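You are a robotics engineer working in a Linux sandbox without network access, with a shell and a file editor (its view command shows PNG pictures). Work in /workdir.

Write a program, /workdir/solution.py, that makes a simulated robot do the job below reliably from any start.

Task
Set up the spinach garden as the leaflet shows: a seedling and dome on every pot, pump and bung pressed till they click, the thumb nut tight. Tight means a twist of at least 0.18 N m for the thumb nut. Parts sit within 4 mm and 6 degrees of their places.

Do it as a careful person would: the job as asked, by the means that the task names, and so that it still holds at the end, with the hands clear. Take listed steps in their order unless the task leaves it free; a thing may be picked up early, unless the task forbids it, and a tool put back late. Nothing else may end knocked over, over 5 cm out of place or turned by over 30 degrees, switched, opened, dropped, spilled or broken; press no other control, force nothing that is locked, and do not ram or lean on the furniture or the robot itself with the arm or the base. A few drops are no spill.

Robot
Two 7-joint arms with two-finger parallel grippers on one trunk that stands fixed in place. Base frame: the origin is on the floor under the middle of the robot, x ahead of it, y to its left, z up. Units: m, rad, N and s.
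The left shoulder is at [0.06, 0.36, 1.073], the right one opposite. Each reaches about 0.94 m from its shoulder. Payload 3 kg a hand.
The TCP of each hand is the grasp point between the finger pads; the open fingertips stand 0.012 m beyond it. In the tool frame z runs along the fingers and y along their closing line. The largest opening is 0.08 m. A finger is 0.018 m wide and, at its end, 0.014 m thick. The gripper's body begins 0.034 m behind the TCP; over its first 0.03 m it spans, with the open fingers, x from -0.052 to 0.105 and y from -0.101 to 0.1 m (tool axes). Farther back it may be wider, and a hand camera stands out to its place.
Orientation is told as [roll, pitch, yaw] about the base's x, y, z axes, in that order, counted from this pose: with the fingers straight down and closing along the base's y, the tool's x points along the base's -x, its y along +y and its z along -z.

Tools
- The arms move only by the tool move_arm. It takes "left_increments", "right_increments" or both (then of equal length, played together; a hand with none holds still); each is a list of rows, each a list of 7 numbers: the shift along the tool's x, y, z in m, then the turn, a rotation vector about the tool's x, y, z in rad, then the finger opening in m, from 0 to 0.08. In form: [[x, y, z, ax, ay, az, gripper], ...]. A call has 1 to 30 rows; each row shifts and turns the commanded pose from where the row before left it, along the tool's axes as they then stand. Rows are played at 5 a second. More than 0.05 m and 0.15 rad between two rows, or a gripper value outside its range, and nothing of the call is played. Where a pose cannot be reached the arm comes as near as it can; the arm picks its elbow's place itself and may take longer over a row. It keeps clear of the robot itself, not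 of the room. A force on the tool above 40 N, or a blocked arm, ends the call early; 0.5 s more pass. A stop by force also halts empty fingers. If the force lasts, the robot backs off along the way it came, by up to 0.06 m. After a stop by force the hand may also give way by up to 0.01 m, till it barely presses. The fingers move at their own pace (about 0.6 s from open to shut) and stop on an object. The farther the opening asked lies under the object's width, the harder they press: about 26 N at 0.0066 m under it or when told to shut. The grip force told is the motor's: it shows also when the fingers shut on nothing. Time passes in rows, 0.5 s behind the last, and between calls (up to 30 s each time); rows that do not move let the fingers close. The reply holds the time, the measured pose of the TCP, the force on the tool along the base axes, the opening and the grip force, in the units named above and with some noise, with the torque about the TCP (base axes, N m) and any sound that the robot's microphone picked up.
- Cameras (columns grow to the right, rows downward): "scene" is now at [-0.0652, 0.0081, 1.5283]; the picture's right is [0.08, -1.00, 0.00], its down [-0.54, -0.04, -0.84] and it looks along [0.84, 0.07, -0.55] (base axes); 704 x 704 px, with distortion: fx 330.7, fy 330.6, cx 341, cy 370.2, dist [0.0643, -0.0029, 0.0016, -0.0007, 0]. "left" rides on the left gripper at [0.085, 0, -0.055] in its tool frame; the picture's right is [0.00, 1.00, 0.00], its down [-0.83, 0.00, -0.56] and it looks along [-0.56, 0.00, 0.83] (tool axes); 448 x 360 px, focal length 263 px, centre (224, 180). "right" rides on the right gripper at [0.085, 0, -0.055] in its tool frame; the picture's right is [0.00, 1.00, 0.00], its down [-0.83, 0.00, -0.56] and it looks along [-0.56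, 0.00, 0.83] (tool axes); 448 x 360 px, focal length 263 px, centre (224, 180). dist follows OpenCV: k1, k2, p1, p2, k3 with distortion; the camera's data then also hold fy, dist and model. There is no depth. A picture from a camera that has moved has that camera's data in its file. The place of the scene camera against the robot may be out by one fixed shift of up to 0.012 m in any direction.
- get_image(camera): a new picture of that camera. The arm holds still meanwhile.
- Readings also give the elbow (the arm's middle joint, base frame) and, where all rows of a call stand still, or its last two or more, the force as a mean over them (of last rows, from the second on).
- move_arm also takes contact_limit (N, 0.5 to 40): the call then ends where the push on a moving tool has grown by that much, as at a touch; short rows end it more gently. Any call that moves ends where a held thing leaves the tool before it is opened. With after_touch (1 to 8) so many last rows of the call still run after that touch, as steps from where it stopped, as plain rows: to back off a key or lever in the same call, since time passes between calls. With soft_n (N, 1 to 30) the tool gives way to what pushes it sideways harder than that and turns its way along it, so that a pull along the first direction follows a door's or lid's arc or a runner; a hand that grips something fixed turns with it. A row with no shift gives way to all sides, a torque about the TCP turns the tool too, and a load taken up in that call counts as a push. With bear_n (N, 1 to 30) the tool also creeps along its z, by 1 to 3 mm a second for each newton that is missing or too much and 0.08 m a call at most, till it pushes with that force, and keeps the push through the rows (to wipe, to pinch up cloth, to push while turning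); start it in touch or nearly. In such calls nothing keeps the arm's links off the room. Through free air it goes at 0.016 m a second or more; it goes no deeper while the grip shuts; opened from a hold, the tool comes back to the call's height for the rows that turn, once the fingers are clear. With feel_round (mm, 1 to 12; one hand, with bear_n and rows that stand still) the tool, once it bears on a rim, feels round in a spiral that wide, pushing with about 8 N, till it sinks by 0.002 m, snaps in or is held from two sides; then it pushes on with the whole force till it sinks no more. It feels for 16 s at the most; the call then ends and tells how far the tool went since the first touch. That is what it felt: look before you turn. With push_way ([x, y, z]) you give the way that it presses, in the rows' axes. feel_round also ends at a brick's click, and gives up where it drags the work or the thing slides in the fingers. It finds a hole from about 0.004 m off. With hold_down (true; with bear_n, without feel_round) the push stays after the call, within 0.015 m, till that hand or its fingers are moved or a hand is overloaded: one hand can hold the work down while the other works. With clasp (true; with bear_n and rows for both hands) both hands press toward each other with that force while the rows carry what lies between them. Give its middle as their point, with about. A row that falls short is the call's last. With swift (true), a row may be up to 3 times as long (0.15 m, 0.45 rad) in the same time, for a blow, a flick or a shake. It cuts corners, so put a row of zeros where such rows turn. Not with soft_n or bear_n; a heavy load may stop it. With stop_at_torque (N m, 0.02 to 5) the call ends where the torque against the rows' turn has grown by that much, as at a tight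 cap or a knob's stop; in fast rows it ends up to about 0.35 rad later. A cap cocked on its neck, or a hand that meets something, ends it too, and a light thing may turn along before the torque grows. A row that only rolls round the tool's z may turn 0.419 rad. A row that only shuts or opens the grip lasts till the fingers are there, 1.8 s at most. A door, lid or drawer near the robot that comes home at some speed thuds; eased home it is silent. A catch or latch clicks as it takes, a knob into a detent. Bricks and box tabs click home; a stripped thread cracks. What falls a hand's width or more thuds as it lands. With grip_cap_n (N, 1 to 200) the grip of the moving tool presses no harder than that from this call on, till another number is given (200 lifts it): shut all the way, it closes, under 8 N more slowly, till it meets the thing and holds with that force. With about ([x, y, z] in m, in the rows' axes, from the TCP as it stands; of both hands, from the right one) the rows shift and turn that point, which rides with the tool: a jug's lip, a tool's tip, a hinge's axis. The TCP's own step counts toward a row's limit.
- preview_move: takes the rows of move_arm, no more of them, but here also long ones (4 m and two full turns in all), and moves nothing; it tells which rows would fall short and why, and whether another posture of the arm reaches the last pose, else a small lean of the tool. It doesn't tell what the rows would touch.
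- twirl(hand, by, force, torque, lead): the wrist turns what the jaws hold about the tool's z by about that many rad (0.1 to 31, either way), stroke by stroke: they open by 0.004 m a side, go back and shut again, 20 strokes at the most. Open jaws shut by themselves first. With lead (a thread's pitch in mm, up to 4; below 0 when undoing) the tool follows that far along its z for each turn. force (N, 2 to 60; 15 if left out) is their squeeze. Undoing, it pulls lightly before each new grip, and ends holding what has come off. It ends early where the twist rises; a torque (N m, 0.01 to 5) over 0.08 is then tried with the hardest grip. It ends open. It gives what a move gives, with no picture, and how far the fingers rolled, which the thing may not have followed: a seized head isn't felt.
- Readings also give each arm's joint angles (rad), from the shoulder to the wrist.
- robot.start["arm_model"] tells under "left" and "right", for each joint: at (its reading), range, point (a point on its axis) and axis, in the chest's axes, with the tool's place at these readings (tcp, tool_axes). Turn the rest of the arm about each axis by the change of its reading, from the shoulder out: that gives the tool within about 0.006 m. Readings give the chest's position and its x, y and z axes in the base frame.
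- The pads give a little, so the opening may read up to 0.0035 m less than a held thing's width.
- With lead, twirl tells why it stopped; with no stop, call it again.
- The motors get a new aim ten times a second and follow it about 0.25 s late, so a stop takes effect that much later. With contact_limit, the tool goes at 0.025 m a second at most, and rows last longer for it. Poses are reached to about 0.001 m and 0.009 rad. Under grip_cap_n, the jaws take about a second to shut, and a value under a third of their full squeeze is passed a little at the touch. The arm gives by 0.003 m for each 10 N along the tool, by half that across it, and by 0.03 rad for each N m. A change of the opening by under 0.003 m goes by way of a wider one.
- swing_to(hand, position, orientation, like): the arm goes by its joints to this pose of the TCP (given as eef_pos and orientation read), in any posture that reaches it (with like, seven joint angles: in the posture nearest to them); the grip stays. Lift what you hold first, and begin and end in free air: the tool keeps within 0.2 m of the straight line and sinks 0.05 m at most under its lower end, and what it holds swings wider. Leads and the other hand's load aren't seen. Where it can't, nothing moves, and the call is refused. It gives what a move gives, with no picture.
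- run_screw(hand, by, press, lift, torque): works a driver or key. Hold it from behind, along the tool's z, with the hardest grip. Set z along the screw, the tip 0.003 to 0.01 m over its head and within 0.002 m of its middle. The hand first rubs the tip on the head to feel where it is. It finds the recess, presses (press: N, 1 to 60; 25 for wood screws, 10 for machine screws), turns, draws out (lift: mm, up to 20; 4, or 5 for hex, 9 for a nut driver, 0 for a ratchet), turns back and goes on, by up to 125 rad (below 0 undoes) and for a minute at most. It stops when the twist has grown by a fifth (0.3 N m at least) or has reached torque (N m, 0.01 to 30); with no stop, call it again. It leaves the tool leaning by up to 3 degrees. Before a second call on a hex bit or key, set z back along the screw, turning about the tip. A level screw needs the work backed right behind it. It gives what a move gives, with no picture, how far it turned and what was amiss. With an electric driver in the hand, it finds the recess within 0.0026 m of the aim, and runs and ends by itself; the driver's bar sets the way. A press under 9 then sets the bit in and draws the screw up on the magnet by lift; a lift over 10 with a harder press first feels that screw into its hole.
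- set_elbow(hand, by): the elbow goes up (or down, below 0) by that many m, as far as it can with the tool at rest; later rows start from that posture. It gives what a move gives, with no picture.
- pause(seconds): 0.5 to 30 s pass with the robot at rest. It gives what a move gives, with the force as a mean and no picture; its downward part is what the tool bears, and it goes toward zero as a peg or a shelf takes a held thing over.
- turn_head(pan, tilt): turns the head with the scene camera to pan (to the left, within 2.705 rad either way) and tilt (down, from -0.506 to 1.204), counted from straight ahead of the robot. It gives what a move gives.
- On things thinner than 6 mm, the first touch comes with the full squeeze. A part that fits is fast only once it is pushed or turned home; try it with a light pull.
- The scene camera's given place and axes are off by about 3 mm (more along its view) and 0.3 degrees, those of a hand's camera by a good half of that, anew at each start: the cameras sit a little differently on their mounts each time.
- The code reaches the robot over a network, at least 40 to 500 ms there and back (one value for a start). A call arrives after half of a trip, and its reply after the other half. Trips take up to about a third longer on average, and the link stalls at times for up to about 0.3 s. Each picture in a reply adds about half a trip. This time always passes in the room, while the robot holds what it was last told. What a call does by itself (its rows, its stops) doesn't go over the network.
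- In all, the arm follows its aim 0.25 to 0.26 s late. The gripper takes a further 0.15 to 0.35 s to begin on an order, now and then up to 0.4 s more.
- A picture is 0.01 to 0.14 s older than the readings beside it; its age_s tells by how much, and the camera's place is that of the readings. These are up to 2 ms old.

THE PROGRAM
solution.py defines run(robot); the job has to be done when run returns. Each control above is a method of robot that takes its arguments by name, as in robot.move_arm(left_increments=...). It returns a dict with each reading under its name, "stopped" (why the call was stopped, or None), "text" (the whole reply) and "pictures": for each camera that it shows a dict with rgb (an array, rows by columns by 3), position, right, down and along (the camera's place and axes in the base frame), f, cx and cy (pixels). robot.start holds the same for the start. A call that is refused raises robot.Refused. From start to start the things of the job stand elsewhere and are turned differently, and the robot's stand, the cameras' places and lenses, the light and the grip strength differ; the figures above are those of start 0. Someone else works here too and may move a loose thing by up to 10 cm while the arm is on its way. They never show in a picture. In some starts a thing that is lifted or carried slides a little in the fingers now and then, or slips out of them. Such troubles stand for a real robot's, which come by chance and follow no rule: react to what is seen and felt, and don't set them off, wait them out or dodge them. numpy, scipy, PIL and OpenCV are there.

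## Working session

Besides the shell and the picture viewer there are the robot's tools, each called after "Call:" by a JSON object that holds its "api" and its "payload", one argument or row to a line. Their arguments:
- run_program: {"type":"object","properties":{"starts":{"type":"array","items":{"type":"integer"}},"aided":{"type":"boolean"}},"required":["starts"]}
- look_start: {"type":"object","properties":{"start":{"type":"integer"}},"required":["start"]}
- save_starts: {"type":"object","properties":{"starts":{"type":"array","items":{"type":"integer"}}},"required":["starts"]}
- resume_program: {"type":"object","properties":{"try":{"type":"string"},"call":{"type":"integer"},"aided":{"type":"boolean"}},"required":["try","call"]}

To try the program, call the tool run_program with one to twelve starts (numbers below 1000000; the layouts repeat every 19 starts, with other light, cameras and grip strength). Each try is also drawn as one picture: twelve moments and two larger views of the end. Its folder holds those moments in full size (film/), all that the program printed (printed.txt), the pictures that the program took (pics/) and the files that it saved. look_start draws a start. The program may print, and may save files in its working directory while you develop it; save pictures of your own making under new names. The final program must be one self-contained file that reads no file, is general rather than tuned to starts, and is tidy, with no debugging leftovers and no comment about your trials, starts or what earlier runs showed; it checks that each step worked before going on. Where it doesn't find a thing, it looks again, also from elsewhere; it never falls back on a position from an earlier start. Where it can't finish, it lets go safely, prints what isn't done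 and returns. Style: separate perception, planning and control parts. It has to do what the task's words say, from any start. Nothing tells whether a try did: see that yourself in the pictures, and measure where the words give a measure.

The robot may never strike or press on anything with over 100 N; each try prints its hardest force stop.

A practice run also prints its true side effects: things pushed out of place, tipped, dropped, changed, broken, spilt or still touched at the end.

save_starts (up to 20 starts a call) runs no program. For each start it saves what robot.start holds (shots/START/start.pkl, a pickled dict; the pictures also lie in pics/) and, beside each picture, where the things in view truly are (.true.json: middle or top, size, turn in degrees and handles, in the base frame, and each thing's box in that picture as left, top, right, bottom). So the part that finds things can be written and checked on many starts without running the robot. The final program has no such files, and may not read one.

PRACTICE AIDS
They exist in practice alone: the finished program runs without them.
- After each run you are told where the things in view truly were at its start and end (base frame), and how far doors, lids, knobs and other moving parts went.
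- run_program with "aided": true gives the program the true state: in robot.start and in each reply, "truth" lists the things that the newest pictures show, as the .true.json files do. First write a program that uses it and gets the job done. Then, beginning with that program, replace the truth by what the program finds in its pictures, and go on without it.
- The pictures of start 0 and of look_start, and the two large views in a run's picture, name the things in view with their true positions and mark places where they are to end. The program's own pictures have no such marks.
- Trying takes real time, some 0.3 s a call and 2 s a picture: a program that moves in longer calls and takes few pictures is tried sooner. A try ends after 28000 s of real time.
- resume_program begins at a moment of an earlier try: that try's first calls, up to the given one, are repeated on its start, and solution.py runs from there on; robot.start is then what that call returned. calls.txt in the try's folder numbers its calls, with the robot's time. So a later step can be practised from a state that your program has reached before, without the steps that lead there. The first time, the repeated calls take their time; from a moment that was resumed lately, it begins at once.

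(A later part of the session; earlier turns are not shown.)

Call:
{"api": "run_program", "payload": {
  "starts": [114,115,116,117,118,119,120,121,122,123,124,125]
}}

```text
start 114: the program ran to its end; ended at 838 s after 389 calls; force stops 0; side effects: none; picture: runs/042_start114/film.png
truly, at the start (base frame, m): garden tank middle [0.835, 0.024, 0.778], turned -96.0 degrees; planting deck middle [0.667, 0.342, 0.77], turned -95.0 degrees; net pot middle [0.609, -0.169, 0.77], turned -91.0 degrees; spinach seedling middle [0.676, -0.17, 0.781], turned -91.0 degrees; seedling dome middle [0.744, -0.171, 0.773], turned -91.0 degrees; net pot middle [0.608, -0.236, 0.77], turned -91.0 degrees; spinach seedling middle [0.675, -0.238, 0.781], turned -91.0 degrees; seedling dome middle [0.743, -0.239, 0.773], turned -91.0 degrees; net pot middle [0.606, -0.304, 0.77], turned -91.0 degrees; spinach seedling middle [0.673, -0.306, 0.781], turned -91.0 degrees; seedling dome middle [0.741, -0.307, 0.773], turned -91.0 degrees; net pot middle [0.605, -0.372, 0.77], turned -91.0 degrees; spinach seedling middle [0.672, -0.374, 0.781], turned -91.0 degrees; seedling dome middle [0.74, -0.375, 0.773], turned -91.0 degrees; level stick middle [0.812, -0.172, 0.781], turned -91.0 degrees; lamp post middle [0.877, -0.275, 0.85], turned -91.0 degrees
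truly, at the end (base frame, m): garden tank middle [0.654, 0.019, 0.778], turned -91.0 degrees; planting deck middle [0.639, 0.02, 0.82], turned -91.0 degrees; net pot middle [0.662, 0.104, 0.804], turned -92.0 degrees; spinach seedling middle [0.663, 0.104, 0.819], turned -91.0 degrees; seedling dome middle [0.662, 0.105, 0.842], turned -91.0 degrees; net pot middle [0.661, 0.047, 0.804], turned -92.0 degrees; spinach seedling middle [0.662, 0.048, 0.819], turned -92.0 degrees; seedling dome middle [0.661, 0.047, 0.842], turned -92.0 degrees; net pot middle [0.66, -0.008, 0.804], turned -91.0 degrees; spinach seedling middle [0.66, -0.007, 0.819], turned -92.0 degrees; seedling dome middle [0.66, -0.008, 0.842], turned -91.0 degrees; net pot middle [0.658, -0.065, 0.804], turned -91.0 degrees; spinach seedling middle [0.658, -0.064, 0.819], turned -92.0 degrees; seedling dome middle [0.659, -0.065, 0.842], turned -91.0 degrees; level stick middle [0.604, 0.096, 0.797], turned -91.0 degrees; lamp post middle [0.725, 0.017, 0.868], turned -91.0 degrees
8 -0.7 -0. ] m0.87 v1.00
seen thumb nut [-3.8 -0.7 -0. ] 0.0 0.87 1.0
    fit lamp: [656.4  21.6 939.6] y-4.3 t1.5 d[ 0.4  2.2 -0.1] m0.95 v0.85
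seen lamp [-1.1  2.3 -1.8] 1.5 0.95 0.85
  #389 t837.6 r 18  p[666.7, -254.3, 1030.3] o[-0.002, -0.005, 1.574] F[0.03, 0.02, -0.16] M[0.01, 0.01, 0.02] w80.2/0.1 ey-0.33 q[0.0, 1.0, -1.4] 
ALL DONE
The garden is set up.
====================================================================================================================================================================================================================================================================================================================================================================================================================================================================================================================================================================================================================================================================================================================================================================================================================================================================================================================================================================================================================================================================================================================================================================================================================================================================================================================================================================================================================================================================================================================================================================================================================================================================================================================================================================================================================================================================================================================================================================================================================================================================================================================================================================================
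tight 0.0 0.3 #374; ALL DONE #389

start 115: the program ran to its end; ended at 790 s after 401 calls; force stops 0; side effects: none; picture: runs/042_start115/film.png
truly, at the start (base frame, m): garden tank middle [0.828, 0.06, 0.778], turned -83.0 degrees; planting deck middle [0.673, 0.374, 0.77], turned -96.0 degrees; net pot middle [0.6, -0.19, 0.77], turned -84.0 degrees; spinach seedling middle [0.667, -0.182, 0.781], turned -84.0 degrees; seedling dome middle [0.734, -0.175, 0.773], turned -84.0 degrees; net pot middle [0.608, -0.257, 0.77], turned -84.0 degrees; spinach seedling middle [0.674, -0.25, 0.781], turned -84.0 degrees; seedling dome middle [0.742, -0.242, 0.773], turned -84.0 degrees; net pot middle [0.615, -0.325, 0.77], turned -84.0 degrees; spinach seedling middle [0.682, -0.317, 0.781], turned -84.0 degrees; seedling dome middle [0.749, -0.31, 0.773], turned -84.0 degrees; net pot middle [0.623, -0.393, 0.77], turned -84.0 degrees; spinach seedling middle [0.69, -0.385, 0.781], turned -84.0 degrees; seedling dome middle [0.757, -0.377, 0.773], turned -84.0 degrees; level stick middle [0.802, -0.167, 0.781], turned -84.0 degrees; lamp post middle [0.88, -0.261, 0.85], turned -84.0 degrees
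truly, at the end (base frame, m): garden tank middle [0.658, 0.008, 0.778], turned -90.0 degrees; planting deck middle [0.644, 0.008, 0.82], turned -90.0 degrees; net pot middle [0.663, 0.093, 0.804], turned -90.0 degrees; spinach seedling middle [0.663, 0.093, 0.819], turned -90.0 degrees; seedling dome middle [0.664, 0.092, 0.842], turned -90.0 degrees; net pot middle [0.664, 0.036, 0.804], turned -91.0 degrees; spinach seedling middle [0.664, 0.036, 0.819], turned -91.0 degrees; seedling dome middle [0.664, 0.035, 0.842], turned -90.0 degrees; net pot middle [0.665, -0.019, 0.804], turned -87.0 degrees; spinach seedling middle [0.665, -0.018, 0.819], turned -88.0 degrees; seedling dome middle [0.665, -0.02, 0.842], turned -90.0 degrees; net pot middle [0.664, -0.076, 0.804], turned -90.0 degrees; spinach seedling middle [0.664, -0.075, 0.819], turned -90.0 degrees; seedling dome middle [0.663, -0.077, 0.842], turned -90.0 degrees; level stick middle [0.605, 0.083, 0.797], turned -84.0 degrees; lamp post middle [0.729, 0.008, 0.868], turned -90.0 degrees
 1.0
    fit lamp: [660.3   9.7 939.3] y-2.3 t1.7 d[ 1.2  0.8 -0.4] m0.88 v0.85
seen lamp [-0.3  0.8 -2.1] 1.7 0.88 0.85
  #401 t789.4 r 18  p[669.8, -274.9, 1030.1] o[0.0, 0.0, 1.578] F[-0.14, -0.18, -0.21] M[0.01, -0.03, -0.02] w79.9/0.0 ey-0.31 q[0.1, 1.0, -1.5] 
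ALL DONE
The garden is set up.
====================================================================================================================================================================================================================================================================================================================================================================================================================================================================================================================================================================================================================================================================================================================================================================================================================================================================================================================================================================================================================================================================================================================================================================================================================================================================================================================================================================================================================================================================================================================================================================================================================================================================================================================================================================================================================================================================================================================================================================================================================================================================================================================================================================================
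tight 0.0 0.26 #367; thumb nut it does not sit in its place #376; tight 0.0 0.26 #388; ALL DONE #401

start 116: the program ran to its end; ended at 761 s after 400 calls; force stops 0; side effects: none; picture: runs/042_start116/film.png
truly, at the start (base frame, m): garden tank middle [0.815, -0.005, 0.778], turned -87.0 degrees; planting deck middle [0.666, 0.312, 0.77], turned -89.0 degrees; net pot middle [0.612, -0.189, 0.77], turned -89.0 degrees; spinach seedling middle [0.679, -0.188, 0.781], turned -89.0 degrees; seedling dome middle [0.747, -0.187, 0.773], turned -89.0 degrees; net pot middle [0.613, -0.257, 0.77], turned -89.0 degrees; spinach seedling middle [0.68, -0.256, 0.781], turned -89.0 degrees; seedling dome middle [0.748, -0.255, 0.773], turned -89.0 degrees; net pot middle [0.614, -0.325, 0.77], turned -89.0 degrees; spinach seedling middle [0.681, -0.324, 0.781], turned -89.0 degrees; seedling dome middle [0.749, -0.323, 0.773], turned -89.0 degrees; net pot middle [0.615, -0.393, 0.77], turned -89.0 degrees; spinach seedling middle [0.682, -0.392, 0.781], turned -89.0 degrees; seedling dome middle [0.75, -0.391, 0.773], turned -89.0 degrees; level stick middle [0.815, -0.186, 0.781], turned -89.0 degrees; lamp post middle [0.884, -0.287, 0.85], turned -89.0 degrees
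truly, at the end (base frame, m): garden tank middle [0.675, -0.015, 0.778], turned -99.0 degrees; planting deck middle [0.661, -0.013, 0.82], turned -99.0 degrees; net pot middle [0.694, 0.067, 0.804], turned -98.0 degrees; spinach seedling middle [0.695, 0.068, 0.819], turned -99.0 degrees; seedling dome middle [0.694, 0.067, 0.842], turned -98.0 degrees; net pot middle [0.685, 0.012, 0.804], turned -100.0 degrees; spinach seedling middle [0.686, 0.012, 0.819], turned -98.0 degrees; seedling dome middle [0.685, 0.011, 0.842], turned -99.0 degrees; net pot middle [0.676, -0.044, 0.804], turned -98.0 degrees; spinach seedling middle [0.675, -0.044, 0.819], turned -100.0 degrees; seedling dome middle [0.676, -0.045, 0.842], turned -99.0 degrees; net pot middle [0.667, -0.099, 0.804], turned -98.0 degrees; spinach seedling middle [0.666, -0.099, 0.819], turned -99.0 degrees; seedling dome middle [0.667, -0.099, 0.842], turned -98.0 degrees; level stick middle [0.636, 0.067, 0.797], turned -99.0 degrees; lamp post middle [0.745, -0.026, 0.868], turned -99.0 degrees
t [-5.  -0.7  0. ] 0.0 0.85 1.0
    fit lamp: [677.3 -15.8 939.3] y-9.4 t1.8 d[-0.1 -0.6 -0.4] m0.96 v0.86
seen lamp [-1.7 -0.4 -2.1] 1.8 0.96 0.86
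  #400 t761.0 r 18  p[673.1, -273.3, 1029.5] o[0.002, 0.0, 1.567] F[0.27, 0.09, -0.05] M[0.02, 0.0, -0.01] w80.1/0.0 ey-0.32 q[0.1, 1.0, -1.5] 
ALL DONE
The garden is set up.
====================================================================================================================================================================================================================================================================================================================================================================================================================================================================================================================================================================================================================================================================================================================================================================================================================================================================================================================================================================================================================================================================================================================================================================================================================================================================================================================================================================================================================================================================================================================================================================================================================================================================================================================================================================================================================================================================================================================================================================================================================================================================================================================================================================================
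lamp it slipped out of the fingers #276; tight 0.0 0.23 #385; ALL DONE #400

start 117: the program ran to its end; ended at 779 s after 389 calls; force stops 0; side effects: none; picture: runs/042_start117/film.png
truly, at the start (base frame, m): garden tank middle [0.83, 0.046, 0.778], turned -91.0 degrees; planting deck middle [0.698, 0.35, 0.77], turned -85.0 degrees; net pot middle [0.62, -0.173, 0.77], turned -90.0 degrees; spinach seedling middle [0.687, -0.173, 0.781], turned -90.0 degrees; seedling dome middle [0.755, -0.173, 0.773], turned -90.0 degrees; net pot middle [0.62, -0.241, 0.77], turned -90.0 degrees; spinach seedling middle [0.687, -0.241, 0.781], turned -90.0 degrees; seedling dome middle [0.755, -0.241, 0.773], turned -90.0 degrees; net pot middle [0.62, -0.309, 0.77], turned -90.0 degrees; spinach seedling middle [0.687, -0.309, 0.781], turned -90.0 degrees; seedling dome middle [0.755, -0.309, 0.773], turned -90.0 degrees; net pot middle [0.62, -0.377, 0.77], turned -90.0 degrees; spinach seedling middle [0.687, -0.377, 0.781], turned -90.0 degrees; seedling dome middle [0.755, -0.377, 0.773], turned -90.0 degrees; level stick middle [0.823, -0.173, 0.781], turned -90.0 degrees; lamp post middle [0.89, -0.275, 0.85], turned -90.0 degrees
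truly, at the end (base frame, m): garden tank middle [0.669, 0.021, 0.778], turned -89.0 degrees; planting deck middle [0.654, 0.021, 0.82], turned -89.0 degrees; net pot middle [0.673, 0.106, 0.804], turned -89.0 degrees; spinach seedling middle [0.673, 0.107, 0.819], turned -89.0 degrees; seedling dome middle [0.673, 0.107, 0.842], turned -89.0 degrees; net pot middle [0.673, 0.049, 0.804], turned -89.0 degrees; spinach seedling middle [0.673, 0.05, 0.819], turned -88.0 degrees; seedling dome middle [0.673, 0.049, 0.842], turned -89.0 degrees; net pot middle [0.675, -0.006, 0.804], turned -89.0 degrees; spinach seedling middle [0.675, -0.005, 0.819], turned -89.0 degrees; seedling dome middle [0.676, -0.005, 0.842], turned -89.0 degrees; net pot middle [0.676, -0.062, 0.804], turned -88.0 degrees; spinach seedling middle [0.677, -0.061, 0.819], turned -89.0 degrees; seedling dome middle [0.676, -0.062, 0.842], turned -88.0 degrees; level stick middle [0.614, 0.095, 0.797], turned -88.0 degrees; lamp post middle [0.739, 0.022, 0.868], turned -89.0 degrees
0.9  0. ] m0.84 v1.00
seen thumb nut [-3.1 -0.9  0. ] 0.0 0.84 1.0
    fit lamp: [671.1  23.7 939.7] y-1.6 t1.6 d[-0.2  2.2 -0. ] m0.93 v0.85
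seen lamp [-1.8  2.2 -1.7] 1.6 0.93 0.85
  #389 t778.5 r 18  p[681.3, -258.2, 1032.1] o[-0.002, 0.002, 1.572] F[-0.06, 0.17, -0.05] M[-0.03, 0.01, -0.01] w80.0/0.0 ey-0.33 q[0.0, 1.1, -1.4] 
ALL DONE
The garden is set up.
====================================================================================================================================================================================================================================================================================================================================================================================================================================================================================================================================================================================================================================================================================================================================================================================================================================================================================================================================================================================================================================================================================================================================================================================================================================================================================================================================================================================================================================================================================================================================================================================================================================================================================================================================================================================================================================================================================================================================================================================================================================================================================================================================================================================
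tight 0.0 0.24 #376; ALL DONE #389

start 118: the program ran to its end; ended at 716 s after 381 calls; force stops 0; side effects: none; picture: runs/042_start118/film.png
truly, at the start (base frame, m): garden tank middle [0.818, 0.033, 0.778], turned -63.0 degrees; planting deck middle [0.705, 0.342, 0.77], turned -89.0 degrees; net pot middle [0.609, -0.219, 0.77], turned -90.0 degrees; spinach seedling middle [0.676, -0.219, 0.781], turned -90.0 degrees; seedling dome middle [0.744, -0.219, 0.773], turned -90.0 degrees; net pot middle [0.609, -0.287, 0.77], turned -90.0 degrees; spinach seedling middle [0.676, -0.287, 0.781], turned -90.0 degrees; seedling dome middle [0.744, -0.287, 0.773], turned -90.0 degrees; net pot middle [0.609, -0.355, 0.77], turned -90.0 degrees; spinach seedling middle [0.676, -0.355, 0.781], turned -90.0 degrees; seedling dome middle [0.744, -0.355, 0.773], turned -90.0 degrees; net pot middle [0.609, -0.423, 0.77], turned -90.0 degrees; spinach seedling middle [0.676, -0.423, 0.781], turned -90.0 degrees; seedling dome middle [0.744, -0.423, 0.773], turned -90.0 degrees; level stick middle [0.812, -0.219, 0.781], turned -90.0 degrees; lamp post middle [0.879, -0.321, 0.85], turned -90.0 degrees
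truly, at the end (base frame, m): garden tank middle [0.656, -0.032, 0.778], turned -89.0 degrees; planting deck middle [0.641, -0.031, 0.82], turned -89.0 degrees; net pot middle [0.661, 0.054, 0.804], turned -87.0 degrees; spinach seedling middle [0.661, 0.055, 0.819], turned -90.0 degrees; seedling dome middle [0.661, 0.055, 0.842], turned -90.0 degrees; net pot middle [0.662, -0.002, 0.804], turned -90.0 degrees; spinach seedling middle [0.661, -0.001, 0.819], turned -90.0 degrees; seedling dome middle [0.662, -0.002, 0.842], turned -90.0 degrees; net pot middle [0.662, -0.059, 0.804], turned -89.0 degrees; spinach seedling middle [0.663, -0.059, 0.819], turned -89.0 degrees; seedling dome middle [0.663, -0.06, 0.842], turned -89.0 degrees; net pot middle [0.663, -0.114, 0.804], turned -88.0 degrees; spinach seedling middle [0.663, -0.113, 0.819], turned -89.0 degrees; seedling dome middle [0.663, -0.114, 0.842], turned -89.0 degrees; level stick middle [0.602, 0.044, 0.797], turned -89.0 degrees; lamp post middle [0.727, -0.031, 0.868], turned -89.0 degrees
1 -0.8  0. ] m0.88 v1.00
seen thumb nut [-0.1 -0.8  0. ] 0.0 0.88 1.0
    fit lamp: [659.2 -31.  939.6] y-0.9 t1.5 d[ 2.8  0.6 -0.1] m0.88 v0.81
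seen lamp [ 1.3  0.6 -1.8] 1.5 0.88 0.81
  #381 t715.8 r 18  p[668.1, -303.5, 1031.9] o[0.0, -0.003, 1.567] F[-0.1, -0.24, -0.04] M[-0.03, -0.01, 0.0] w79.6/0.1 ey-0.32 q[0.1, 1.0, -1.5] 
ALL DONE
The garden is set up.
====================================================================================================================================================================================================================================================================================================================================================================================================================================================================================================================================================================================================================================================================================================================================================================================================================================================================================================================================================================================================================================================================================================================================================================================================================================================================================================================================================================================================================================================================================================================================================================================================================================================================================================================================================================================================================================================================================================================================================================================================================================================================================================================================================================================
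tight 0.0 0.27 #368; ALL DONE #381

start 119: the program ran to its end; ended at 945 s after 409 calls; force stops 0; side effects: none; picture: runs/042_start119/film.png
truly, at the start (base frame, m): garden tank middle [0.856, 0.009, 0.778], turned -93.0 degrees; planting deck middle [0.678, 0.343, 0.77], turned -90.0 degrees; net pot middle [0.618, -0.174, 0.77], turned -93.0 degrees; spinach seedling middle [0.685, -0.178, 0.781], turned -93.0 degrees; seedling dome middle [0.753, -0.182, 0.773], turned -93.0 degrees; net pot middle [0.614, -0.242, 0.77], turned -93.0 degrees; spinach seedling middle [0.681, -0.246, 0.781], turned -93.0 degrees; seedling dome middle [0.749, -0.25, 0.773], turned -93.0 degrees; net pot middle [0.61, -0.31, 0.77], turned -93.0 degrees; spinach seedling middle [0.677, -0.314, 0.781], turned -93.0 degrees; seedling dome middle [0.745, -0.318, 0.773], turned -93.0 degrees; net pot middle [0.606, -0.378, 0.77], turned -93.0 degrees; spinach seedling middle [0.673, -0.382, 0.781], turned -93.0 degrees; seedling dome middle [0.741, -0.386, 0.773], turned -93.0 degrees; level stick middle [0.821, -0.186, 0.781], turned -93.0 degrees; lamp post middle [0.882, -0.292, 0.85], turned -93.0 degrees
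truly, at the end (base frame, m): garden tank middle [0.662, 0.01, 0.778], turned -91.0 degrees; planting deck middle [0.647, 0.011, 0.82], turned -91.0 degrees; net pot middle [0.669, 0.095, 0.804], turned -105.0 degrees; spinach seedling middle [0.67, 0.095, 0.819], turned -91.0 degrees; seedling dome middle [0.67, 0.095, 0.842], turned -98.0 degrees; net pot middle [0.668, 0.039, 0.804], turned -91.0 degrees; spinach seedling middle [0.668, 0.04, 0.819], turned -91.0 degrees; seedling dome middle [0.669, 0.039, 0.842], turned -91.0 degrees; net pot middle [0.667, -0.017, 0.804], turned -91.0 degrees; spinach seedling middle [0.668, -0.016, 0.819], turned -91.0 degrees; seedling dome middle [0.667, -0.017, 0.842], turned -91.0 degrees; net pot middle [0.667, -0.073, 0.804], turned -91.0 degrees; spinach seedling middle [0.668, -0.072, 0.819], turned -91.0 degrees; seedling dome middle [0.668, -0.073, 0.842], turned -91.0 degrees; level stick middle [0.611, 0.085, 0.797], turned -91.0 degrees; lamp post middle [0.733, 0.009, 0.868], turned -91.0 degrees
  -0.4 -0. ] m0.82 v1.00
seen thumb nut [-4.  -0.4 -0. ] 0.0 0.82 1.0
    fit lamp: [664.7  12.2 939.4] y-3.0 t1.8 d[-0.   1.9 -0.3] m0.96 v0.86
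seen lamp [-1.5  1.9 -2. ] 1.8 0.96 0.86
  #409 t945.2 r 18  p[673.3, -261.5, 1029.0] o[-0.001, 0.002, 1.576] F[-0.05, -0.24, -0.43] M[0.0, 0.0, 0.0] w79.8/0.0 ey-0.34 q[-0.0, 1.0, -1.4] 
ALL DONE
The garden is set up.
====================================================================================================================================================================================================================================================================================================================================================================================================================================================================================================================================================================================================================================================================================================================================================================================================================================================================================================================================================================================================================================================================================================================================================================================================================================================================================================================================================================================================================================================================================================================================================================================================================================================================================================================================================================================================================================================================================================================================================================================================================================================================================================================================================================================
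tight 0.0 0.21 #394; ALL DONE #409

start 120: the program ran to its end; ended at 709 s after 369 calls; force stops 0; side effects: none; picture: runs/042_start120/film.png
truly, at the start (base frame, m): garden tank middle [0.85, 0.014, 0.778], turned -86.0 degrees; planting deck middle [0.686, 0.343, 0.77], turned -99.0 degrees; net pot middle [0.62, -0.173, 0.77], turned -90.0 degrees; spinach seedling middle [0.687, -0.173, 0.781], turned -90.0 degrees; seedling dome middle [0.755, -0.173, 0.773], turned -90.0 degrees; net pot middle [0.62, -0.241, 0.77], turned -90.0 degrees; spinach seedling middle [0.687, -0.241, 0.781], turned -90.0 degrees; seedling dome middle [0.755, -0.241, 0.773], turned -90.0 degrees; net pot middle [0.62, -0.309, 0.77], turned -90.0 degrees; spinach seedling middle [0.687, -0.309, 0.781], turned -90.0 degrees; seedling dome middle [0.755, -0.309, 0.773], turned -90.0 degrees; net pot middle [0.62, -0.377, 0.77], turned -90.0 degrees; spinach seedling middle [0.687, -0.377, 0.781], turned -90.0 degrees; seedling dome middle [0.755, -0.377, 0.773], turned -90.0 degrees; level stick middle [0.823, -0.173, 0.781], turned -90.0 degrees; lamp post middle [0.89, -0.275, 0.85], turned -90.0 degrees
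truly, at the end (base frame, m): garden tank middle [0.665, 0.01, 0.778], turned -92.0 degrees; planting deck middle [0.65, 0.012, 0.82], turned -92.0 degrees; net pot middle [0.673, 0.095, 0.804], turned -92.0 degrees; spinach seedling middle [0.673, 0.096, 0.819], turned -93.0 degrees; seedling dome middle [0.673, 0.096, 0.842], turned -92.0 degrees; net pot middle [0.671, 0.04, 0.804], turned -92.0 degrees; spinach seedling middle [0.672, 0.04, 0.819], turned -92.0 degrees; seedling dome middle [0.672, 0.039, 0.842], turned -92.0 degrees; net pot middle [0.668, -0.017, 0.804], turned -92.0 degrees; spinach seedling middle [0.668, -0.016, 0.819], turned -92.0 degrees; seedling dome middle [0.668, -0.018, 0.842], turned -92.0 degrees; net pot middle [0.666, -0.073, 0.804], turned -91.0 degrees; spinach seedling middle [0.667, -0.073, 0.819], turned -93.0 degrees; seedling dome middle [0.666, -0.074, 0.842], turned -92.0 degrees; level stick middle [0.614, 0.088, 0.797], turned -92.0 degrees; lamp post middle [0.735, 0.007, 0.868], turned -92.0 degrees
 -1.  -0. ] m0.82 v1.00
seen thumb nut [-5.3 -1.  -0. ] 0.0 0.82 1.0
    fit lamp: [666.9  10.  939. ] y-3.1 t1.7 d[ 0.8 -0.2 -0.7] m0.93 v0.86
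seen lamp [-0.7 -0.1 -2.4] 1.7 0.93 0.86
  #369 t709.3 r 18  p[677.1, -256.6, 1031.6] o[-0.003, 0.003, 1.571] F[0.22, -0.15, -0.06] M[-0.02, 0.01, 0.0] w80.3/0.0 ey-0.33 q[0.0, 1.1, -1.4] 
ALL DONE
The garden is set up.
====================================================================================================================================================================================================================================================================================================================================================================================================================================================================================================================================================================================================================================================================================================================================================================================================================================================================================================================================================================================================================================================================================================================================================================================================================================================================================================================================================================================================================================================================================================================================================================================================================================================================================================================================================================================================================================================================================================================================================================================================================================================================================================================================================================================
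tight 0.0 0.25 #356; ALL DONE #369

start 121: the program ran to its end; ended at 918 s after 467 calls; force stops 0; side effects: none; picture: runs/042_start121/film.png
truly, at the start (base frame, m): garden tank middle [0.819, 0.01, 0.778], turned -109.0 degrees; planting deck middle [0.683, 0.333, 0.77], turned -88.0 degrees; net pot middle [0.615, -0.204, 0.77], turned -89.0 degrees; spinach seedling middle [0.682, -0.203, 0.781], turned -89.0 degrees; seedling dome middle [0.75, -0.202, 0.773], turned -89.0 degrees; net pot middle [0.616, -0.272, 0.77], turned -89.0 degrees; spinach seedling middle [0.683, -0.271, 0.781], turned -89.0 degrees; seedling dome middle [0.751, -0.27, 0.773], turned -89.0 degrees; net pot middle [0.617, -0.34, 0.77], turned -89.0 degrees; spinach seedling middle [0.684, -0.339, 0.781], turned -89.0 degrees; seedling dome middle [0.752, -0.338, 0.773], turned -89.0 degrees; net pot middle [0.618, -0.408, 0.77], turned -89.0 degrees; spinach seedling middle [0.685, -0.407, 0.781], turned -89.0 degrees; seedling dome middle [0.753, -0.406, 0.773], turned -89.0 degrees; level stick middle [0.818, -0.201, 0.781], turned -89.0 degrees; lamp post middle [0.887, -0.303, 0.85], turned -89.0 degrees
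truly, at the end (base frame, m): garden tank middle [0.665, -0.003, 0.778], turned -90.0 degrees; planting deck middle [0.65, -0.003, 0.82], turned -90.0 degrees; net pot middle [0.669, 0.081, 0.804], turned -90.0 degrees; spinach seedling middle [0.669, 0.082, 0.819], turned -90.0 degrees; seedling dome middle [0.669, 0.081, 0.842], turned -89.0 degrees; net pot middle [0.67, 0.026, 0.804], turned -70.0 degrees; spinach seedling middle [0.671, 0.026, 0.819], turned -90.0 degrees; seedling dome middle [0.67, 0.026, 0.842], turned -90.0 degrees; net pot middle [0.67, -0.03, 0.804], turned -90.0 degrees; spinach seedling middle [0.67, -0.031, 0.819], turned -92.0 degrees; seedling dome middle [0.669, -0.03, 0.842], turned -89.0 degrees; net pot middle [0.671, -0.087, 0.804], turned -69.0 degrees; spinach seedling middle [0.671, -0.087, 0.819], turned -90.0 degrees; seedling dome middle [0.671, -0.088, 0.842], turned -90.0 degrees; level stick middle [0.612, 0.072, 0.797], turned -77.0 degrees; lamp post middle [0.735, -0.003, 0.868], turned -90.0 degrees
 fit lamp: [667.1  -2.3 939.7] y-0.7 t1.6 d[ 0.2  0.4 -0. ] m0.91 v0.86
seen lamp [-1.3  0.4 -1.7] 1.6 0.91 0.86
  #467 t917.6 r 18  p[675.0, -289.1, 1029.8] o[0.002, 0.0, 1.567] F[-0.08, -0.1, -0.32] M[0.02, 0.0, -0.02] w80.1/0.1 ey-0.31 q[0.1, 1.1, -1.5] 
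ALL DONE
The garden is set up.
====================================================================================================================================================================================================================================================================================================================================================================================================================================================================================================================================================================================================================================================================================================================================================================================================================================================================================================================================================================================================================================================================================================================================================================================================================================================================================================================================================================================================================================================================================================================================================================================================================================================================================================================================================================================================================================================================================================================================================================================================================================================================================================================================================================================
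pump it does not go in #90; seedling 3 it slipped out of the fingers #249; tight 0.0 0.25 #452; ALL DONE #467

start 122: the program ran to its end; ended at 917 s after 428 calls; force stops 1, the hardest at 40 N; side effects: none; picture: runs/042_start122/film.png
truly, at the start (base frame, m): garden tank middle [0.848, 0.022, 0.778], turned -91.0 degrees; planting deck middle [0.684, 0.314, 0.77], turned -88.0 degrees; net pot middle [0.61, -0.159, 0.77], turned -91.0 degrees; spinach seedling middle [0.677, -0.16, 0.781], turned -91.0 degrees; seedling dome middle [0.745, -0.161, 0.773], turned -91.0 degrees; net pot middle [0.609, -0.227, 0.77], turned -91.0 degrees; spinach seedling middle [0.676, -0.228, 0.781], turned -91.0 degrees; seedling dome middle [0.744, -0.229, 0.773], turned -91.0 degrees; net pot middle [0.608, -0.295, 0.77], turned -91.0 degrees; spinach seedling middle [0.675, -0.296, 0.781], turned -91.0 degrees; seedling dome middle [0.743, -0.297, 0.773], turned -91.0 degrees; net pot middle [0.607, -0.363, 0.77], turned -91.0 degrees; spinach seedling middle [0.674, -0.364, 0.781], turned -91.0 degrees; seedling dome middle [0.742, -0.365, 0.773], turned -91.0 degrees; level stick middle [0.813, -0.162, 0.781], turned -91.0 degrees; lamp post middle [0.878, -0.265, 0.85], turned -91.0 degrees
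truly, at the end (base frame, m): garden tank middle [0.656, 0.03, 0.778], turned -89.0 degrees; planting deck middle [0.641, 0.03, 0.82], turned -89.0 degrees; net pot middle [0.66, 0.115, 0.804], turned -89.0 degrees; spinach seedling middle [0.661, 0.116, 0.819], turned -89.0 degrees; seedling dome middle [0.66, 0.113, 0.842], turned -89.0 degrees; net pot middle [0.662, 0.058, 0.804], turned -89.0 degrees; spinach seedling middle [0.662, 0.059, 0.819], turned -89.0 degrees; seedling dome middle [0.662, 0.058, 0.842], turned -90.0 degrees; net pot middle [0.662, 0.003, 0.804], turned -89.0 degrees; spinach seedling middle [0.662, 0.004, 0.819], turned -89.0 degrees; seedling dome middle [0.662, 0.002, 0.842], turned -89.0 degrees; net pot middle [0.662, -0.053, 0.804], turned -89.0 degrees; spinach seedling middle [0.662, -0.053, 0.819], turned -89.0 degrees; seedling dome middle [0.663, -0.054, 0.842], turned -89.0 degrees; level stick middle [0.603, 0.104, 0.797], turned -89.0 degrees; lamp post middle [0.727, 0.031, 0.868], turned 1.0 degrees
he garden is set up.
=================================================================================================================================================================================================================================================================================================================================================================================================================================================================================================================================================================================================================================================================================================================================================================================================================================================================================================================================================================================================================================================================================================================================================================================================================================================================================================================================================================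===================================================================================================================================================================================================================================================================================================================================================================================================================================================================================================================================================================================================================================================================================================================================================================================================================
pump it slipped out of the fingers #21; dome 1 it slipped out of the fingers #207; post the right arm did not get where it was sent (stopped in row 11 (right hand): the force on the tool passed its limit at 40 N (the readings are from after the stop); the commanded pose is now the measured one) #285; post it slipped out of the fingers #286; tight 0.0 0.28 #415; ALL DONE #428

start 123: the program ran to its end; ended at 761 s after 380 calls; force stops 0; side effects: none; picture: runs/042_start123/film.png
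truly, at the start (base frame, m): garden tank middle [0.875, 0.02, 0.778], turned -89.0 degrees; planting deck middle [0.683, 0.34, 0.77], turned -100.0 degrees; net pot middle [0.618, -0.163, 0.77], turned -93.0 degrees; spinach seedling middle [0.685, -0.166, 0.781], turned -93.0 degrees; seedling dome middle [0.752, -0.169, 0.773], turned -93.0 degrees; net pot middle [0.614, -0.231, 0.77], turned -93.0 degrees; spinach seedling middle [0.681, -0.234, 0.781], turned -93.0 degrees; seedling dome middle [0.749, -0.237, 0.773], turned -93.0 degrees; net pot middle [0.611, -0.299, 0.77], turned -93.0 degrees; spinach seedling middle [0.678, -0.302, 0.781], turned -93.0 degrees; seedling dome middle [0.746, -0.305, 0.773], turned -93.0 degrees; net pot middle [0.608, -0.367, 0.77], turned -93.0 degrees; spinach seedling middle [0.675, -0.37, 0.781], turned -93.0 degrees; seedling dome middle [0.743, -0.373, 0.773], turned -93.0 degrees; level stick middle [0.82, -0.173, 0.781], turned -93.0 degrees; lamp post middle [0.882, -0.278, 0.85], turned -93.0 degrees
truly, at the end (base frame, m): garden tank middle [0.66, 0.021, 0.778], turned -93.0 degrees; planting deck middle [0.645, 0.022, 0.82], turned -93.0 degrees; net pot middle [0.669, 0.106, 0.804], turned -93.0 degrees; spinach seedling middle [0.669, 0.105, 0.819], turned -93.0 degrees; seedling dome middle [0.669, 0.106, 0.842], turned -93.0 degrees; net pot middle [0.666, 0.049, 0.804], turned -93.0 degrees; spinach seedling middle [0.667, 0.048, 0.819], turned -93.0 degrees; seedling dome middle [0.667, 0.048, 0.842], turned -93.0 degrees; net pot middle [0.664, -0.007, 0.804], turned -93.0 degrees; spinach seedling middle [0.665, -0.007, 0.819], turned -93.0 degrees; seedling dome middle [0.664, -0.007, 0.842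], turned -93.0 degrees; net pot middle [0.66, -0.063, 0.804], turned -93.0 degrees; spinach seedling middle [0.661, -0.062, 0.819], turned -93.0 degrees; seedling dome middle [0.659, -0.063, 0.842], turned -93.0 degrees; level stick middle [0.611, 0.098, 0.797], turned -82.0 degrees; lamp post middle [0.73, 0.017, 0.868], turned -93.0 degrees
2 -0.2  0. ] m0.86 v1.00
seen thumb nut [-3.2 -0.2  0. ] 0.0 0.86 1.0
    fit lamp: [662.2  22.1 939.4] y-4.3 t1.6 d[ 1.   1.2 -0.3] m0.98 v0.86
seen lamp [-0.6  1.2 -2. ] 1.6 0.98 0.86
  #380 t760.5 r 18  p[671.9, -248.6, 1029.9] o[-0.003, -0.002, 1.567] F[0.14, 0.03, 0.03] M[-0.04, 0.0, 0.02] w79.7/0.1 ey-0.32 q[0.0, 1.0, -1.4] 
ALL DONE
The garden is set up.
==========================================================================================================================================================================================================================================================================================================================================================================================================================================================================================================================================================================================================================================================================================================================================================================================================================================================================================================================================================================================================================================================================================================================================================================================================================================================================================================================================================================================================================================================================================================================================================================================================================================================================================================================================================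==========================================================================================================================================================================================================================================================================================================================================================================================================================
tight 0.0 0.28 #367; ALL DONE #380

start 124: the program ran to its end; ended at 723 s after 375 calls; force stops 0; side effects: none; picture: runs/042_start124/film.png
truly, at the start (base frame, m): garden tank middle [0.837, -0.014, 0.778], turned -106.0 degrees; planting deck middle [0.699, 0.348, 0.77], turned -93.0 degrees; net pot middle [0.616, -0.211, 0.77], turned -90.0 degrees; spinach seedling middle [0.683, -0.211, 0.781], turned -90.0 degrees; seedling dome middle [0.751, -0.211, 0.773], turned -90.0 degrees; net pot middle [0.615, -0.279, 0.77], turned -90.0 degrees; spinach seedling middle [0.682, -0.279, 0.781], turned -90.0 degrees; seedling dome middle [0.75, -0.279, 0.773], turned -90.0 degrees; net pot middle [0.615, -0.347, 0.77], turned -90.0 degrees; spinach seedling middle [0.682, -0.347, 0.781], turned -90.0 degrees; seedling dome middle [0.75, -0.347, 0.773], turned -90.0 degrees; net pot middle [0.615, -0.415, 0.77], turned -90.0 degrees; spinach seedling middle [0.682, -0.415, 0.781], turned -90.0 degrees; seedling dome middle [0.75, -0.415, 0.773], turned -90.0 degrees; level stick middle [0.819, -0.211, 0.781], turned -90.0 degrees; lamp post middle [0.885, -0.313, 0.85], turned -90.0 degrees
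truly, at the end (base frame, m): garden tank middle [0.665, -0.015, 0.778], turned -91.0 degrees; planting deck middle [0.651, -0.014, 0.82], turned -91.0 degrees; net pot middle [0.672, 0.07, 0.804], turned -91.0 degrees; spinach seedling middle [0.672, 0.07, 0.819], turned -91.0 degrees; seedling dome middle [0.672, 0.07, 0.842], turned -91.0 degrees; net pot middle [0.672, 0.014, 0.804], turned -91.0 degrees; spinach seedling middle [0.673, 0.015, 0.819], turned -90.0 degrees; seedling dome middle [0.673, 0.014, 0.842], turned -91.0 degrees; net pot middle [0.671, -0.042, 0.804], turned -91.0 degrees; spinach seedling middle [0.672, -0.041, 0.819], turned -91.0 degrees; seedling dome middle [0.672, -0.042, 0.842], turned -91.0 degrees; net pot middle [0.67, -0.099, 0.804], turned -91.0 degrees; spinach seedling middle [0.671, -0.098, 0.819], turned -91.0 degrees; seedling dome middle [0.67, -0.099, 0.842], turned -91.0 degrees; level stick middle [0.613, 0.061, 0.797], turned -97.0 degrees; lamp post middle [0.736, -0.017, 0.868], turned -91.0 degrees
7 -0.8  0. ] m0.81 v1.00
seen thumb nut [-2.7 -0.8  0. ] 0.0 0.81 1.0
    fit lamp: [668.2 -13.3 939.9] y-3.0 t1.6 d[-0.3  1.8  0.2] m0.87 v0.85
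seen lamp [-1.9  1.8 -1.5] 1.6 0.87 0.85
  #375 t723.3 r 18  p[675.7, -295.6, 1030.4] o[-0.002, 0.0, 1.572] F[-0.13, -0.17, -0.23] M[0.03, -0.03, 0.0] w80.1/0.0 ey-0.32 q[0.1, 1.0, -1.6] 
ALL DONE
The garden is set up.
====================================================================================================================================================================================================================================================================================================================================================================================================================================================================================================================================================================================================================================================================================================================================================================================================================================================================================================================================================================================================================================================================================================================================================================================================================================================================================================================================================================================================================================================================================================================================================================================================================================================================================================================================================================================================================================================================================================================================================================================================================================================================================================================================================================================
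tight 0.0 0.24 #362; ALL DONE #375

start 125: the program ran to its end; ended at 770 s after 406 calls; force stops 0; side effects: none; picture: runs/042_start125/film.png
truly, at the start (base frame, m): garden tank middle [0.843, 0.012, 0.778], turned -98.0 degrees; planting deck middle [0.687, 0.354, 0.77], turned -86.0 degrees; net pot middle [0.602, -0.198, 0.77], turned -90.0 degrees; spinach seedling middle [0.669, -0.198, 0.781], turned -90.0 degrees; seedling dome middle [0.737, -0.197, 0.773], turned -90.0 degrees; net pot middle [0.603, -0.266, 0.77], turned -90.0 degrees; spinach seedling middle [0.669, -0.266, 0.781], turned -90.0 degrees; seedling dome middle [0.737, -0.265, 0.773], turned -90.0 degrees; net pot middle [0.603, -0.334, 0.77], turned -90.0 degrees; spinach seedling middle [0.67, -0.334, 0.781], turned -90.0 degrees; seedling dome middle [0.738, -0.333, 0.773], turned -90.0 degrees; net pot middle [0.604, -0.402, 0.77], turned -90.0 degrees; spinach seedling middle [0.671, -0.402, 0.781], turned -90.0 degrees; seedling dome middle [0.739, -0.401, 0.773], turned -90.0 degrees; level stick middle [0.805, -0.197, 0.781], turned -90.0 degrees; lamp post middle [0.873, -0.298, 0.85], turned -90.0 degrees
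truly, at the end (base frame, m): garden tank middle [0.652, -0.006, 0.778], turned -90.0 degrees; planting deck middle [0.637, -0.005, 0.82], turned -90.0 degrees; net pot middle [0.656, 0.08, 0.804], turned -92.0 degrees; spinach seedling middle [0.656, 0.081, 0.819], turned -90.0 degrees; seedling dome middle [0.656, 0.08, 0.842], turned -90.0 degrees; net pot middle [0.656, 0.023, 0.804], turned -90.0 degrees; spinach seedling middle [0.656, 0.024, 0.819], turned -90.0 degrees; seedling dome middle [0.656, 0.023, 0.842], turned -90.0 degrees; net pot middle [0.657, -0.032, 0.804], turned -90.0 degrees; spinach seedling middle [0.657, -0.031, 0.819], turned -89.0 degrees; seedling dome middle [0.656, -0.032, 0.842], turned -90.0 degrees; net pot middle [0.657, -0.088, 0.804], turned -86.0 degrees; spinach seedling middle [0.657, -0.088, 0.819], turned -90.0 degrees; seedling dome middle [0.657, -0.088, 0.842], turned -90.0 degrees; level stick middle [0.599, 0.07, 0.797], turned -89.0 degrees; lamp post middle [0.723, -0.006, 0.868], turned -90.0 degrees
.8 1.0
    fit lamp: [654.9  -4.2 940. ] y-1.5 t1.5 d[-0.4  0.9  0.3] m0.91 v0.85
seen lamp [-1.9  0.8 -1.4] 1.5 0.91 0.85
  #406 t770.1 r 18  p[663.5, -282.5, 1029.7] o[0.0, -0.003, 1.573] F[0.0, -0.35, -0.36] M[0.01, 0.0, 0.01] w79.2/0.1 ey-0.34 q[0.0, 1.0, -1.5] 
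ALL DONE
The garden is set up.
====================================================================================================================================================================================================================================================================================================================================================================================================================================================================================================================================================================================================================================================================================================================================================================================================================================================================================================================================================================================================================================================================================================================================================================================================================================================================================================================================================================================================================================================================================================================================================================================================================================================================================================================================================================================================================================================================================================================================================================================================================================================================================================================================================================================
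tight 0.0 0.34 #368; thumb nut it does not sit in its place #377; tight 0.0 0.38 #391; ALL DONE #406
```

```bash
cd /workdir/runs; cat ../dev/sum.sh | head -20; bash ../dev/sum.sh 042 | cut -c1-260 | head -70
```

```text
#!/bin/bash
# sum.sh RUNPREFIX : troubles, misses, slides per try
for d in /workdir/runs/$1*; do echo "--- $(basename $d)"; awk '/^== /{st=$0; sub(/== /,"",st); sub(/ \(after.*/,"",st)} /^missed/{c[st]++} /^TROUBLE|^FAILED|Trouble:|Error|ALL DONE|TRUE|^tight/{print substr($0,1,120) " " k} /^ *slid /{print st, r, $0, k} /^ *rest /{r=$2} /search r180/{if(st!="") h[st]++} /^ *#[0-9]/{k=$1} END{s=""; for(n in c) s=s n " x" c[n] "; "; t=""; for(n in h) t=t n " x" h[n] "; "; print "misses: " s " hunts: " t " calls " k}' $d/printed.txt | uniq; done
--- 042_start114
tight 0.0 0.3 #374
ALL DONE #389
tight 0.0 0.3 #374; ALL DONE #389 #389
misses: deck x3; lamp x2;  hunts:  calls #389
--- 042_start115
seedling 4 0.3     slid [ 0.1 -0.4 -0.1] 0.01 0.68 0.65 #185
tight 0.0 0.26 #367
TROUBLE thumb nut it does not sit in its place #376
tight 0.0 0.26 #388
ALL DONE #401
tight 0.0 0.26 #367; thumb nut it does not sit in its place #376; tight 0.0 0.26 #388; ALL DONE #401 #401
misses: deck x1;  hunts: lamp x1;  calls #401
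--- 042_start116
pump 0.62     slid [-0.7  0.4  0.9] 0.033 0.72 0.57 #22
TROUBLE lamp it slipped out of the fingers #276
lamp 0.2     slid [  2.2   0.2 -10.4] 0.105 0.6 0.07 #286
tight 0.0 0.23 #385
ALL DONE #400
lamp it slipped out of the fingers #276; tight 0.0 0.23 #385; ALL DONE #400 #400
misses: deck x1; lamp x2;  hunts:  calls #400
--- 042_start117
tight 0.0 0.24 #376
ALL DONE #389
tight 0.0 0.24 #376; ALL DONE #389 #389
misses: level stick x1; deck x1; lamp x2;  hunts:  calls #389
--- 042_start118
tight 0.0 0.27 #368
ALL DONE #381
tight 0.0 0.27 #368; ALL DONE #381 #381
misses: deck x1; lamp x1; dome 4 x1;  hunts:  calls #381
--- 042_start119
pot 4 0.32     slid [ 0.3 -0.1 -4.5] 0.02 0.71 0.45 #124
dome 1 0.26     slid [-0.   0.5 -1.1] 0.0 0.8 0.64 #196
tight 0.0 0.21 #394
ALL DONE #409
tight 0.0 0.21 #394; ALL DONE #409 #409
misses: lamp x1; post x1;  hunts:  calls #409
--- 042_start120
tight 0.0 0.25 #356
ALL DONE #369
tight 0.0 0.25 #356; ALL DONE #369 #369
misses: post x1;  hunts:  calls #369
--- 042_start121
pump 0.5     slid [-0.3  0.7  1. ] 0.03 0.68 0.54 #20
pump 0.14     slid [-3.2  0.2 -1.9] 0.073 0.54 0.13 #25
pump 0.25     slid [-10.2   0.    1.4] 0.226 0.55 0.13 #30
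pump 0.08     slid [-8.8 -0.3  3.8] 0.208 0.48 0.17 #35
pump 0.25     slid [-2.6  0.2  1.9] 0.056 0.51 0.24 #40
pump 0.11     slid [-2.  -0.   1.9] 0.051 0.49 0.25 #45
pump 0.33     slid [-3.  -0.2  2.4] 0.07 0.49 0.22 #50
pump 0.14     slid [-10.1  -0.1   2.5] 0.247 0.56 0.05 #55
pump 0.0     slid [ 9.5 -0.   3.5] 0.225 0.32 0.01 #60
pump 0.0     slid [ 7.9 -0.   3.3] 0.19 0.29 0.01 #65
pump 0.0     slid [12.8  0.  -0.9] 0.296 0.26 0.01 #70
pump 0.02     slid [10.6  0.1  4.1] 0.258 0.31 0.01 #75
pump 0.05     slid [3.9 0.  2.1] 0.093 0.27 0.01 #80
pump 0.33     slid [13.4  0.2  5.1] 0.321 0.3 0.02 #85
pump 0.05     slid [9.2 0.  3.6] 0.219 0.3 0.01 #90
TROUBLE pump it does not go in #90
pot 4 0.39     slid [-0.1  1.  -0.1] 0.024 0.75 0.66 #208
TROUBLE seedling 3 it slipped out of the fingers #249
tight 0.0 0.25 #452
ALL DONE #467
pump it does not go in #90; seedling 3 it slipped out of the fingers #249; tight 0.0 0.25 #452; ALL DONE #467 #467
misses: pump x14;  hunts: seedling 3 x1;  calls #467
--- 042_start122
TROUBLE pump it slipped out of the fingers #21
seedling 1 0.4     slid [ 0.  -0.8 -1.1] 0.016 0.83 0.47 #151
TROUBLE dome 1 it slipped out of the fingers #207
```

```bash
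cd /workdir/runs; sed -n '/^== post/,/^== lamp/p' 042_start122/printed.txt | cut -c1-230 | head -50
```

```text
== post (after call 276)
-- hover #276 [-0.02 -0.3   0.  ] z 174 w 17.5 part [ 879.6 -265.9  748. ] y-1.0 t0.0 [False, 0, 0]
  #277 t571.5 r 23  p[879.8, -266.9, 984.7] o[0.002, -0.3, -0.02] F[-0.07, -0.23, -0.15] M[-0.03, 0.0, -0.01] w31.7/0.1 ey-0.28 q[0.4, 0.9, -0.0] 
  #278 look v278r tool-reading [ 0.08  0.34 -0.09] [-0.1  0.   0.8]
    fit post: [ 878.9 -265.1  748. ] y-0.7 t0.0 d[-0.7  0.8 -0. ] m0.90 v0.85
  #279 t572.7 r 1  p[878.8, -265.7, 973.5] o[0.002, -0.3, -0.009] F[-0.4, 0.0, 0.8] M[0.01, -0.01, 0.04] w31.7/0.0 ey-0.28 q[0.4, 0.9, -0.0] 
  #280 t576.0 r 13 {'contact_limit': 3.0} p[878.0, -265.0, 920.8] o[0.002, -0.3, -0.011] F[-0.2, -0.6, 0.1] M[0.02, -0.03, 0.0] w31.7/0.1 ey-0.27 q[0.4, 0.8, -0.0] 
  #281 t576.8 r 1  p[877.9, -265.2, 921.9] o[0.002, -0.3, -0.011] F[-0.5, -0.2, 0.0] M[0.02, 0.0, -0.01] w31.7/0.1 ey-0.27 q[0.4, 0.8, -0.0] 
  #282 t577.9 r 1 {'grip_cap_n': 200} p[877.9, -265.2, 921.8] o[0.002, -0.3, -0.011] F[-0.13, 0.0, 0.25] M[0.02, 0.05, 0.03] w17.6/30.1 ey-0.27 q[0.4, 0.8, -0.0] 
  #283 look v283r tool-reading [ 0.21  0.17 -0.54] [-0.2 -0.5  0.4]
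    fit post: [ 878.9 -265.3  748.3] y-0.5 t0.7 d[-0.3 -0.6  0.8] m0.88 v0.53
  #284 t580.0 r 6  p[878.0, -265.7, 962.9] o[0.002, -0.3, -0.011] F[0.3, 0.3, 0.4] M[0.01, -0.01, 0.0] w18.3/0.1 ey-0.28 q[0.4, 0.9, -0.0] 
  #285 t583.6 r 18  p[758.3, -108.1, 997.7] o[-0.004, -0.333, -0.01] F[0.9, -4.2, 3.6] M[-0.16, -0.02, -0.04] w6.6/30.0 ey-0.22 q[0.2, 0.7, 0.2] ['stops so far: 1, the hardest at 40 N', 'stopped in row 11 (right hand): the force o
TROUBLE post the right arm did not get where it was sent (stopped in row 11 (right hand): the force on the tool passed its limit at 40 N (the readings are from after the stop); the commanded pose is now the measured one)
  #286 t584.8 r 2  p[757.3, -106.3, 1013.0] o[0.002, -0.33, -0.009] F[0.1, -0.3, 1.0] M[0.0, 0.03, -0.01] w0.0/23.5 ey-0.22 q[0.2, 0.7, 0.2] ['stops so far: 1, the hardest at 40 N', 'stopped in row 2 (right hand): the held thing l
TROUBLE post it slipped out of the fingers
  #287 t586.2 r 1  p[757.8, -106.7, 1043.1] o[0.002, -0.33, -0.009] F[-0.5, 0.3, -0.2] M[-0.03, -0.02, 0.01] w32.2/0.2 ey-0.23 q[0.2, 0.8, 0.3] ['stops so far: 1, the hardest at 40 N']
-- hover #287 [-0.01 -0.3   0.  ] z 174 w 17.5 part [ 878.9 -265.1  748. ] y-0.7 t0.0 [False, 0, 0]
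  #288 t589.5 r 12  p[878.7, -264.6, 984.3] o[-0.002, -0.299, -0.014] F[0.17, -0.1, -0.27] M[0.0, -0.05, 0.01] w32.2/0.2 ey-0.28 q[0.4, 0.9, -0.0] ['stops so far: 1, the hardest at 40 N']
  #289 look v289r tool-reading [ 0.19  0.04 -0.26] [ 0.2 -1.3  0.1]
    fit post: [ 878.1 -267.2  748. ] y-1.6 t0.0 d[-0.8 -2.1 -0. ] m0.10 v0.85
    search r7 0.1s post: [ 885.6 -261.6  748. ] y-0.5 t0.0 d[6.7 3.5 0. ] m0.08 v0.85
-- hunt #289
  #290 t593.7 r 15  p[679.5, -146.6, 1001.8] o[-0.002, 0.001, 0.0] F[-0.3, 0.05, -0.02] M[0.0, 0.02, 0.02] w80.0/0.0 ey-0.24 q[0.3, 1.1, 0.2] ['stops so far: 1, the hardest at 40 N']
  #291 look v291r tool-reading [-0.11  0.09 -0.13] [ 0.6 -0.7 -0.3]
    neighbours [] lost ['thumb nut']
    search r180 1.4s post: [ 815.9 -244.6  748. ] y-25.6 t0.0 d[ 18.6 -98.3 -12. ] m0.83 v0.49
    search r180 12.2s post: [ 779.3 -226.5  791.1] y-25.9 t90.0 d[-18.  -80.2  31.1] m0.62 v0.67
    fallen1 post: [ 811.7 -242.6  748. ] y-24.5 t0.0 d[-4.1  2.  -0. ] m0.78 v0.46
    fallen1 post: [ 813.3 -236.7  748. ] y10.4 t0.0 d[0. 0. 0.] m0.54 v0.70
    fallen1 post: [ 813.3 -236.7  748. ] y100.4 t0.0 d[0. 0. 0.] m0.54 v0.70
    fallen1 post: [ 813.3 -236.7  748. ] y-79.6 t0.0 d[0. 0. 0.] m0.54 v0.70
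    fallen1 post: [ 780.1 -226.9  791.1] y-26.0 t90.0 d[ 0.8 -0.4  0. ] m0.60 v0.67
  #292 t612.4 r 18  p[797.6, -263.9, 1001.3] o[0.002, 0.002, 1.574] F[0.39, -0.31, 0.15] M[0.01, -0.03, -0.02] w80.0/0.1 ey-0.30 q[0.2, 1.2, -1.5] ['stops so far: 1, the hardest at 40 N']
  #293 look v293r tool-reading [-0.06 -0.16 -0.29] [ 0.9 -0.5  0.1]
    neighbours [] lost ['thumb nut']
    search r180 1.3s post: [ 786.3 -226.1  748. ] y-84.1 t0.0 d[-11.  -79.8 -12. ] m0.84 v1.00
    fallen2 post: [ 786.4 -226.8  748. ] y-83.5 t0.0 d[ 0.  -0.7  0. ] m0.81 v1.00
    fallen2 post: [ 786.4 -226.8  748. ] y96.5 t0.0 d[ 0.  -0.7  0. ] m0.81 v1.00
    fallen2 post: [ 786.4 -226.8  748. ] y6.5 t0.0 d[ 0.  -0.7  0. ] m0.81 v1.00
-- hover #293 [-1.46  0.    0.  ] z 174 w 17.5 part [ 786.4 -226.8  748. ] y-83.5 t0.0 [False, 0, 0]
  #294 t623.0 r 30  p[786.7, -227.4, 984.3] o[0.0, -0.001, -1.454] F[0.25, 0.17, -0.1] M[-0.02, 0.0, 0.0] w31.7/0.1 ey-0.23 q[0.6, 1.3, 1.4] ['stops so far: 1, the hardest at 40 N']
  #295 look v295r tool-reading [-0.02  0.17 -0.68] [ 1.  -1.8 -0.3]
    fit post: [ 786.2 -226.9  748. ] y-83.0 t0.0 d[-0.2 -0.1 -0. ] m0.79 v1.00
    search r7 0.1s post: [ 786.2 -226.9  748. ] y-83.0 t0.0 d[-0.2 -0.1 -0. ] m0.79 v1.00
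    fallen3 post: [ 786.3 -226.8  748. ] y-83.0 t0.0 d[0.1 0.1 0. ] m0.79 v1.00
  #296 t624.5 r 1  p[786.9, -227.4, 973.1] o[0.002, -0.002, -1.445] F[0.2, -0.7, -0.6] M[-0.01, 0.01, -0.06] w31.7/0.0 ey-0.23 q[0.6, 1.2, 1.4] ['stops so far: 1, the hardest at 40 N']
  #297 t627.7 r 13 {'contact_limit': 3.0} p[786.4, -227.0, 921.8] o[0.002, -0.002, -1.445] F[0.0, -0.6, 1.0] M[-0.01, 0.0, 0.0] w31.7/0.1 ey-0.23 q[0.6, 1.1, 1.3] ['stops so far: 1, the hardest at 40 N']
  #298 t629.0 r 1 {'grip_cap_n': 200} p[786.4, -227.0, 921.9] o[0.002, -0.002, -1.445] F[-0.18, 0.27, 0.06] M[0.01, 0.01, 0.03] w17.5/30.4 ey-0.23 q[0.6, 1.1, 1.3] ['stops so far: 1, the hardest at 40 N']
  #299 look v299r tool-reading [ 0.03  0.28 -0.4 ] [ 1.9  0.3 -0.5]
```

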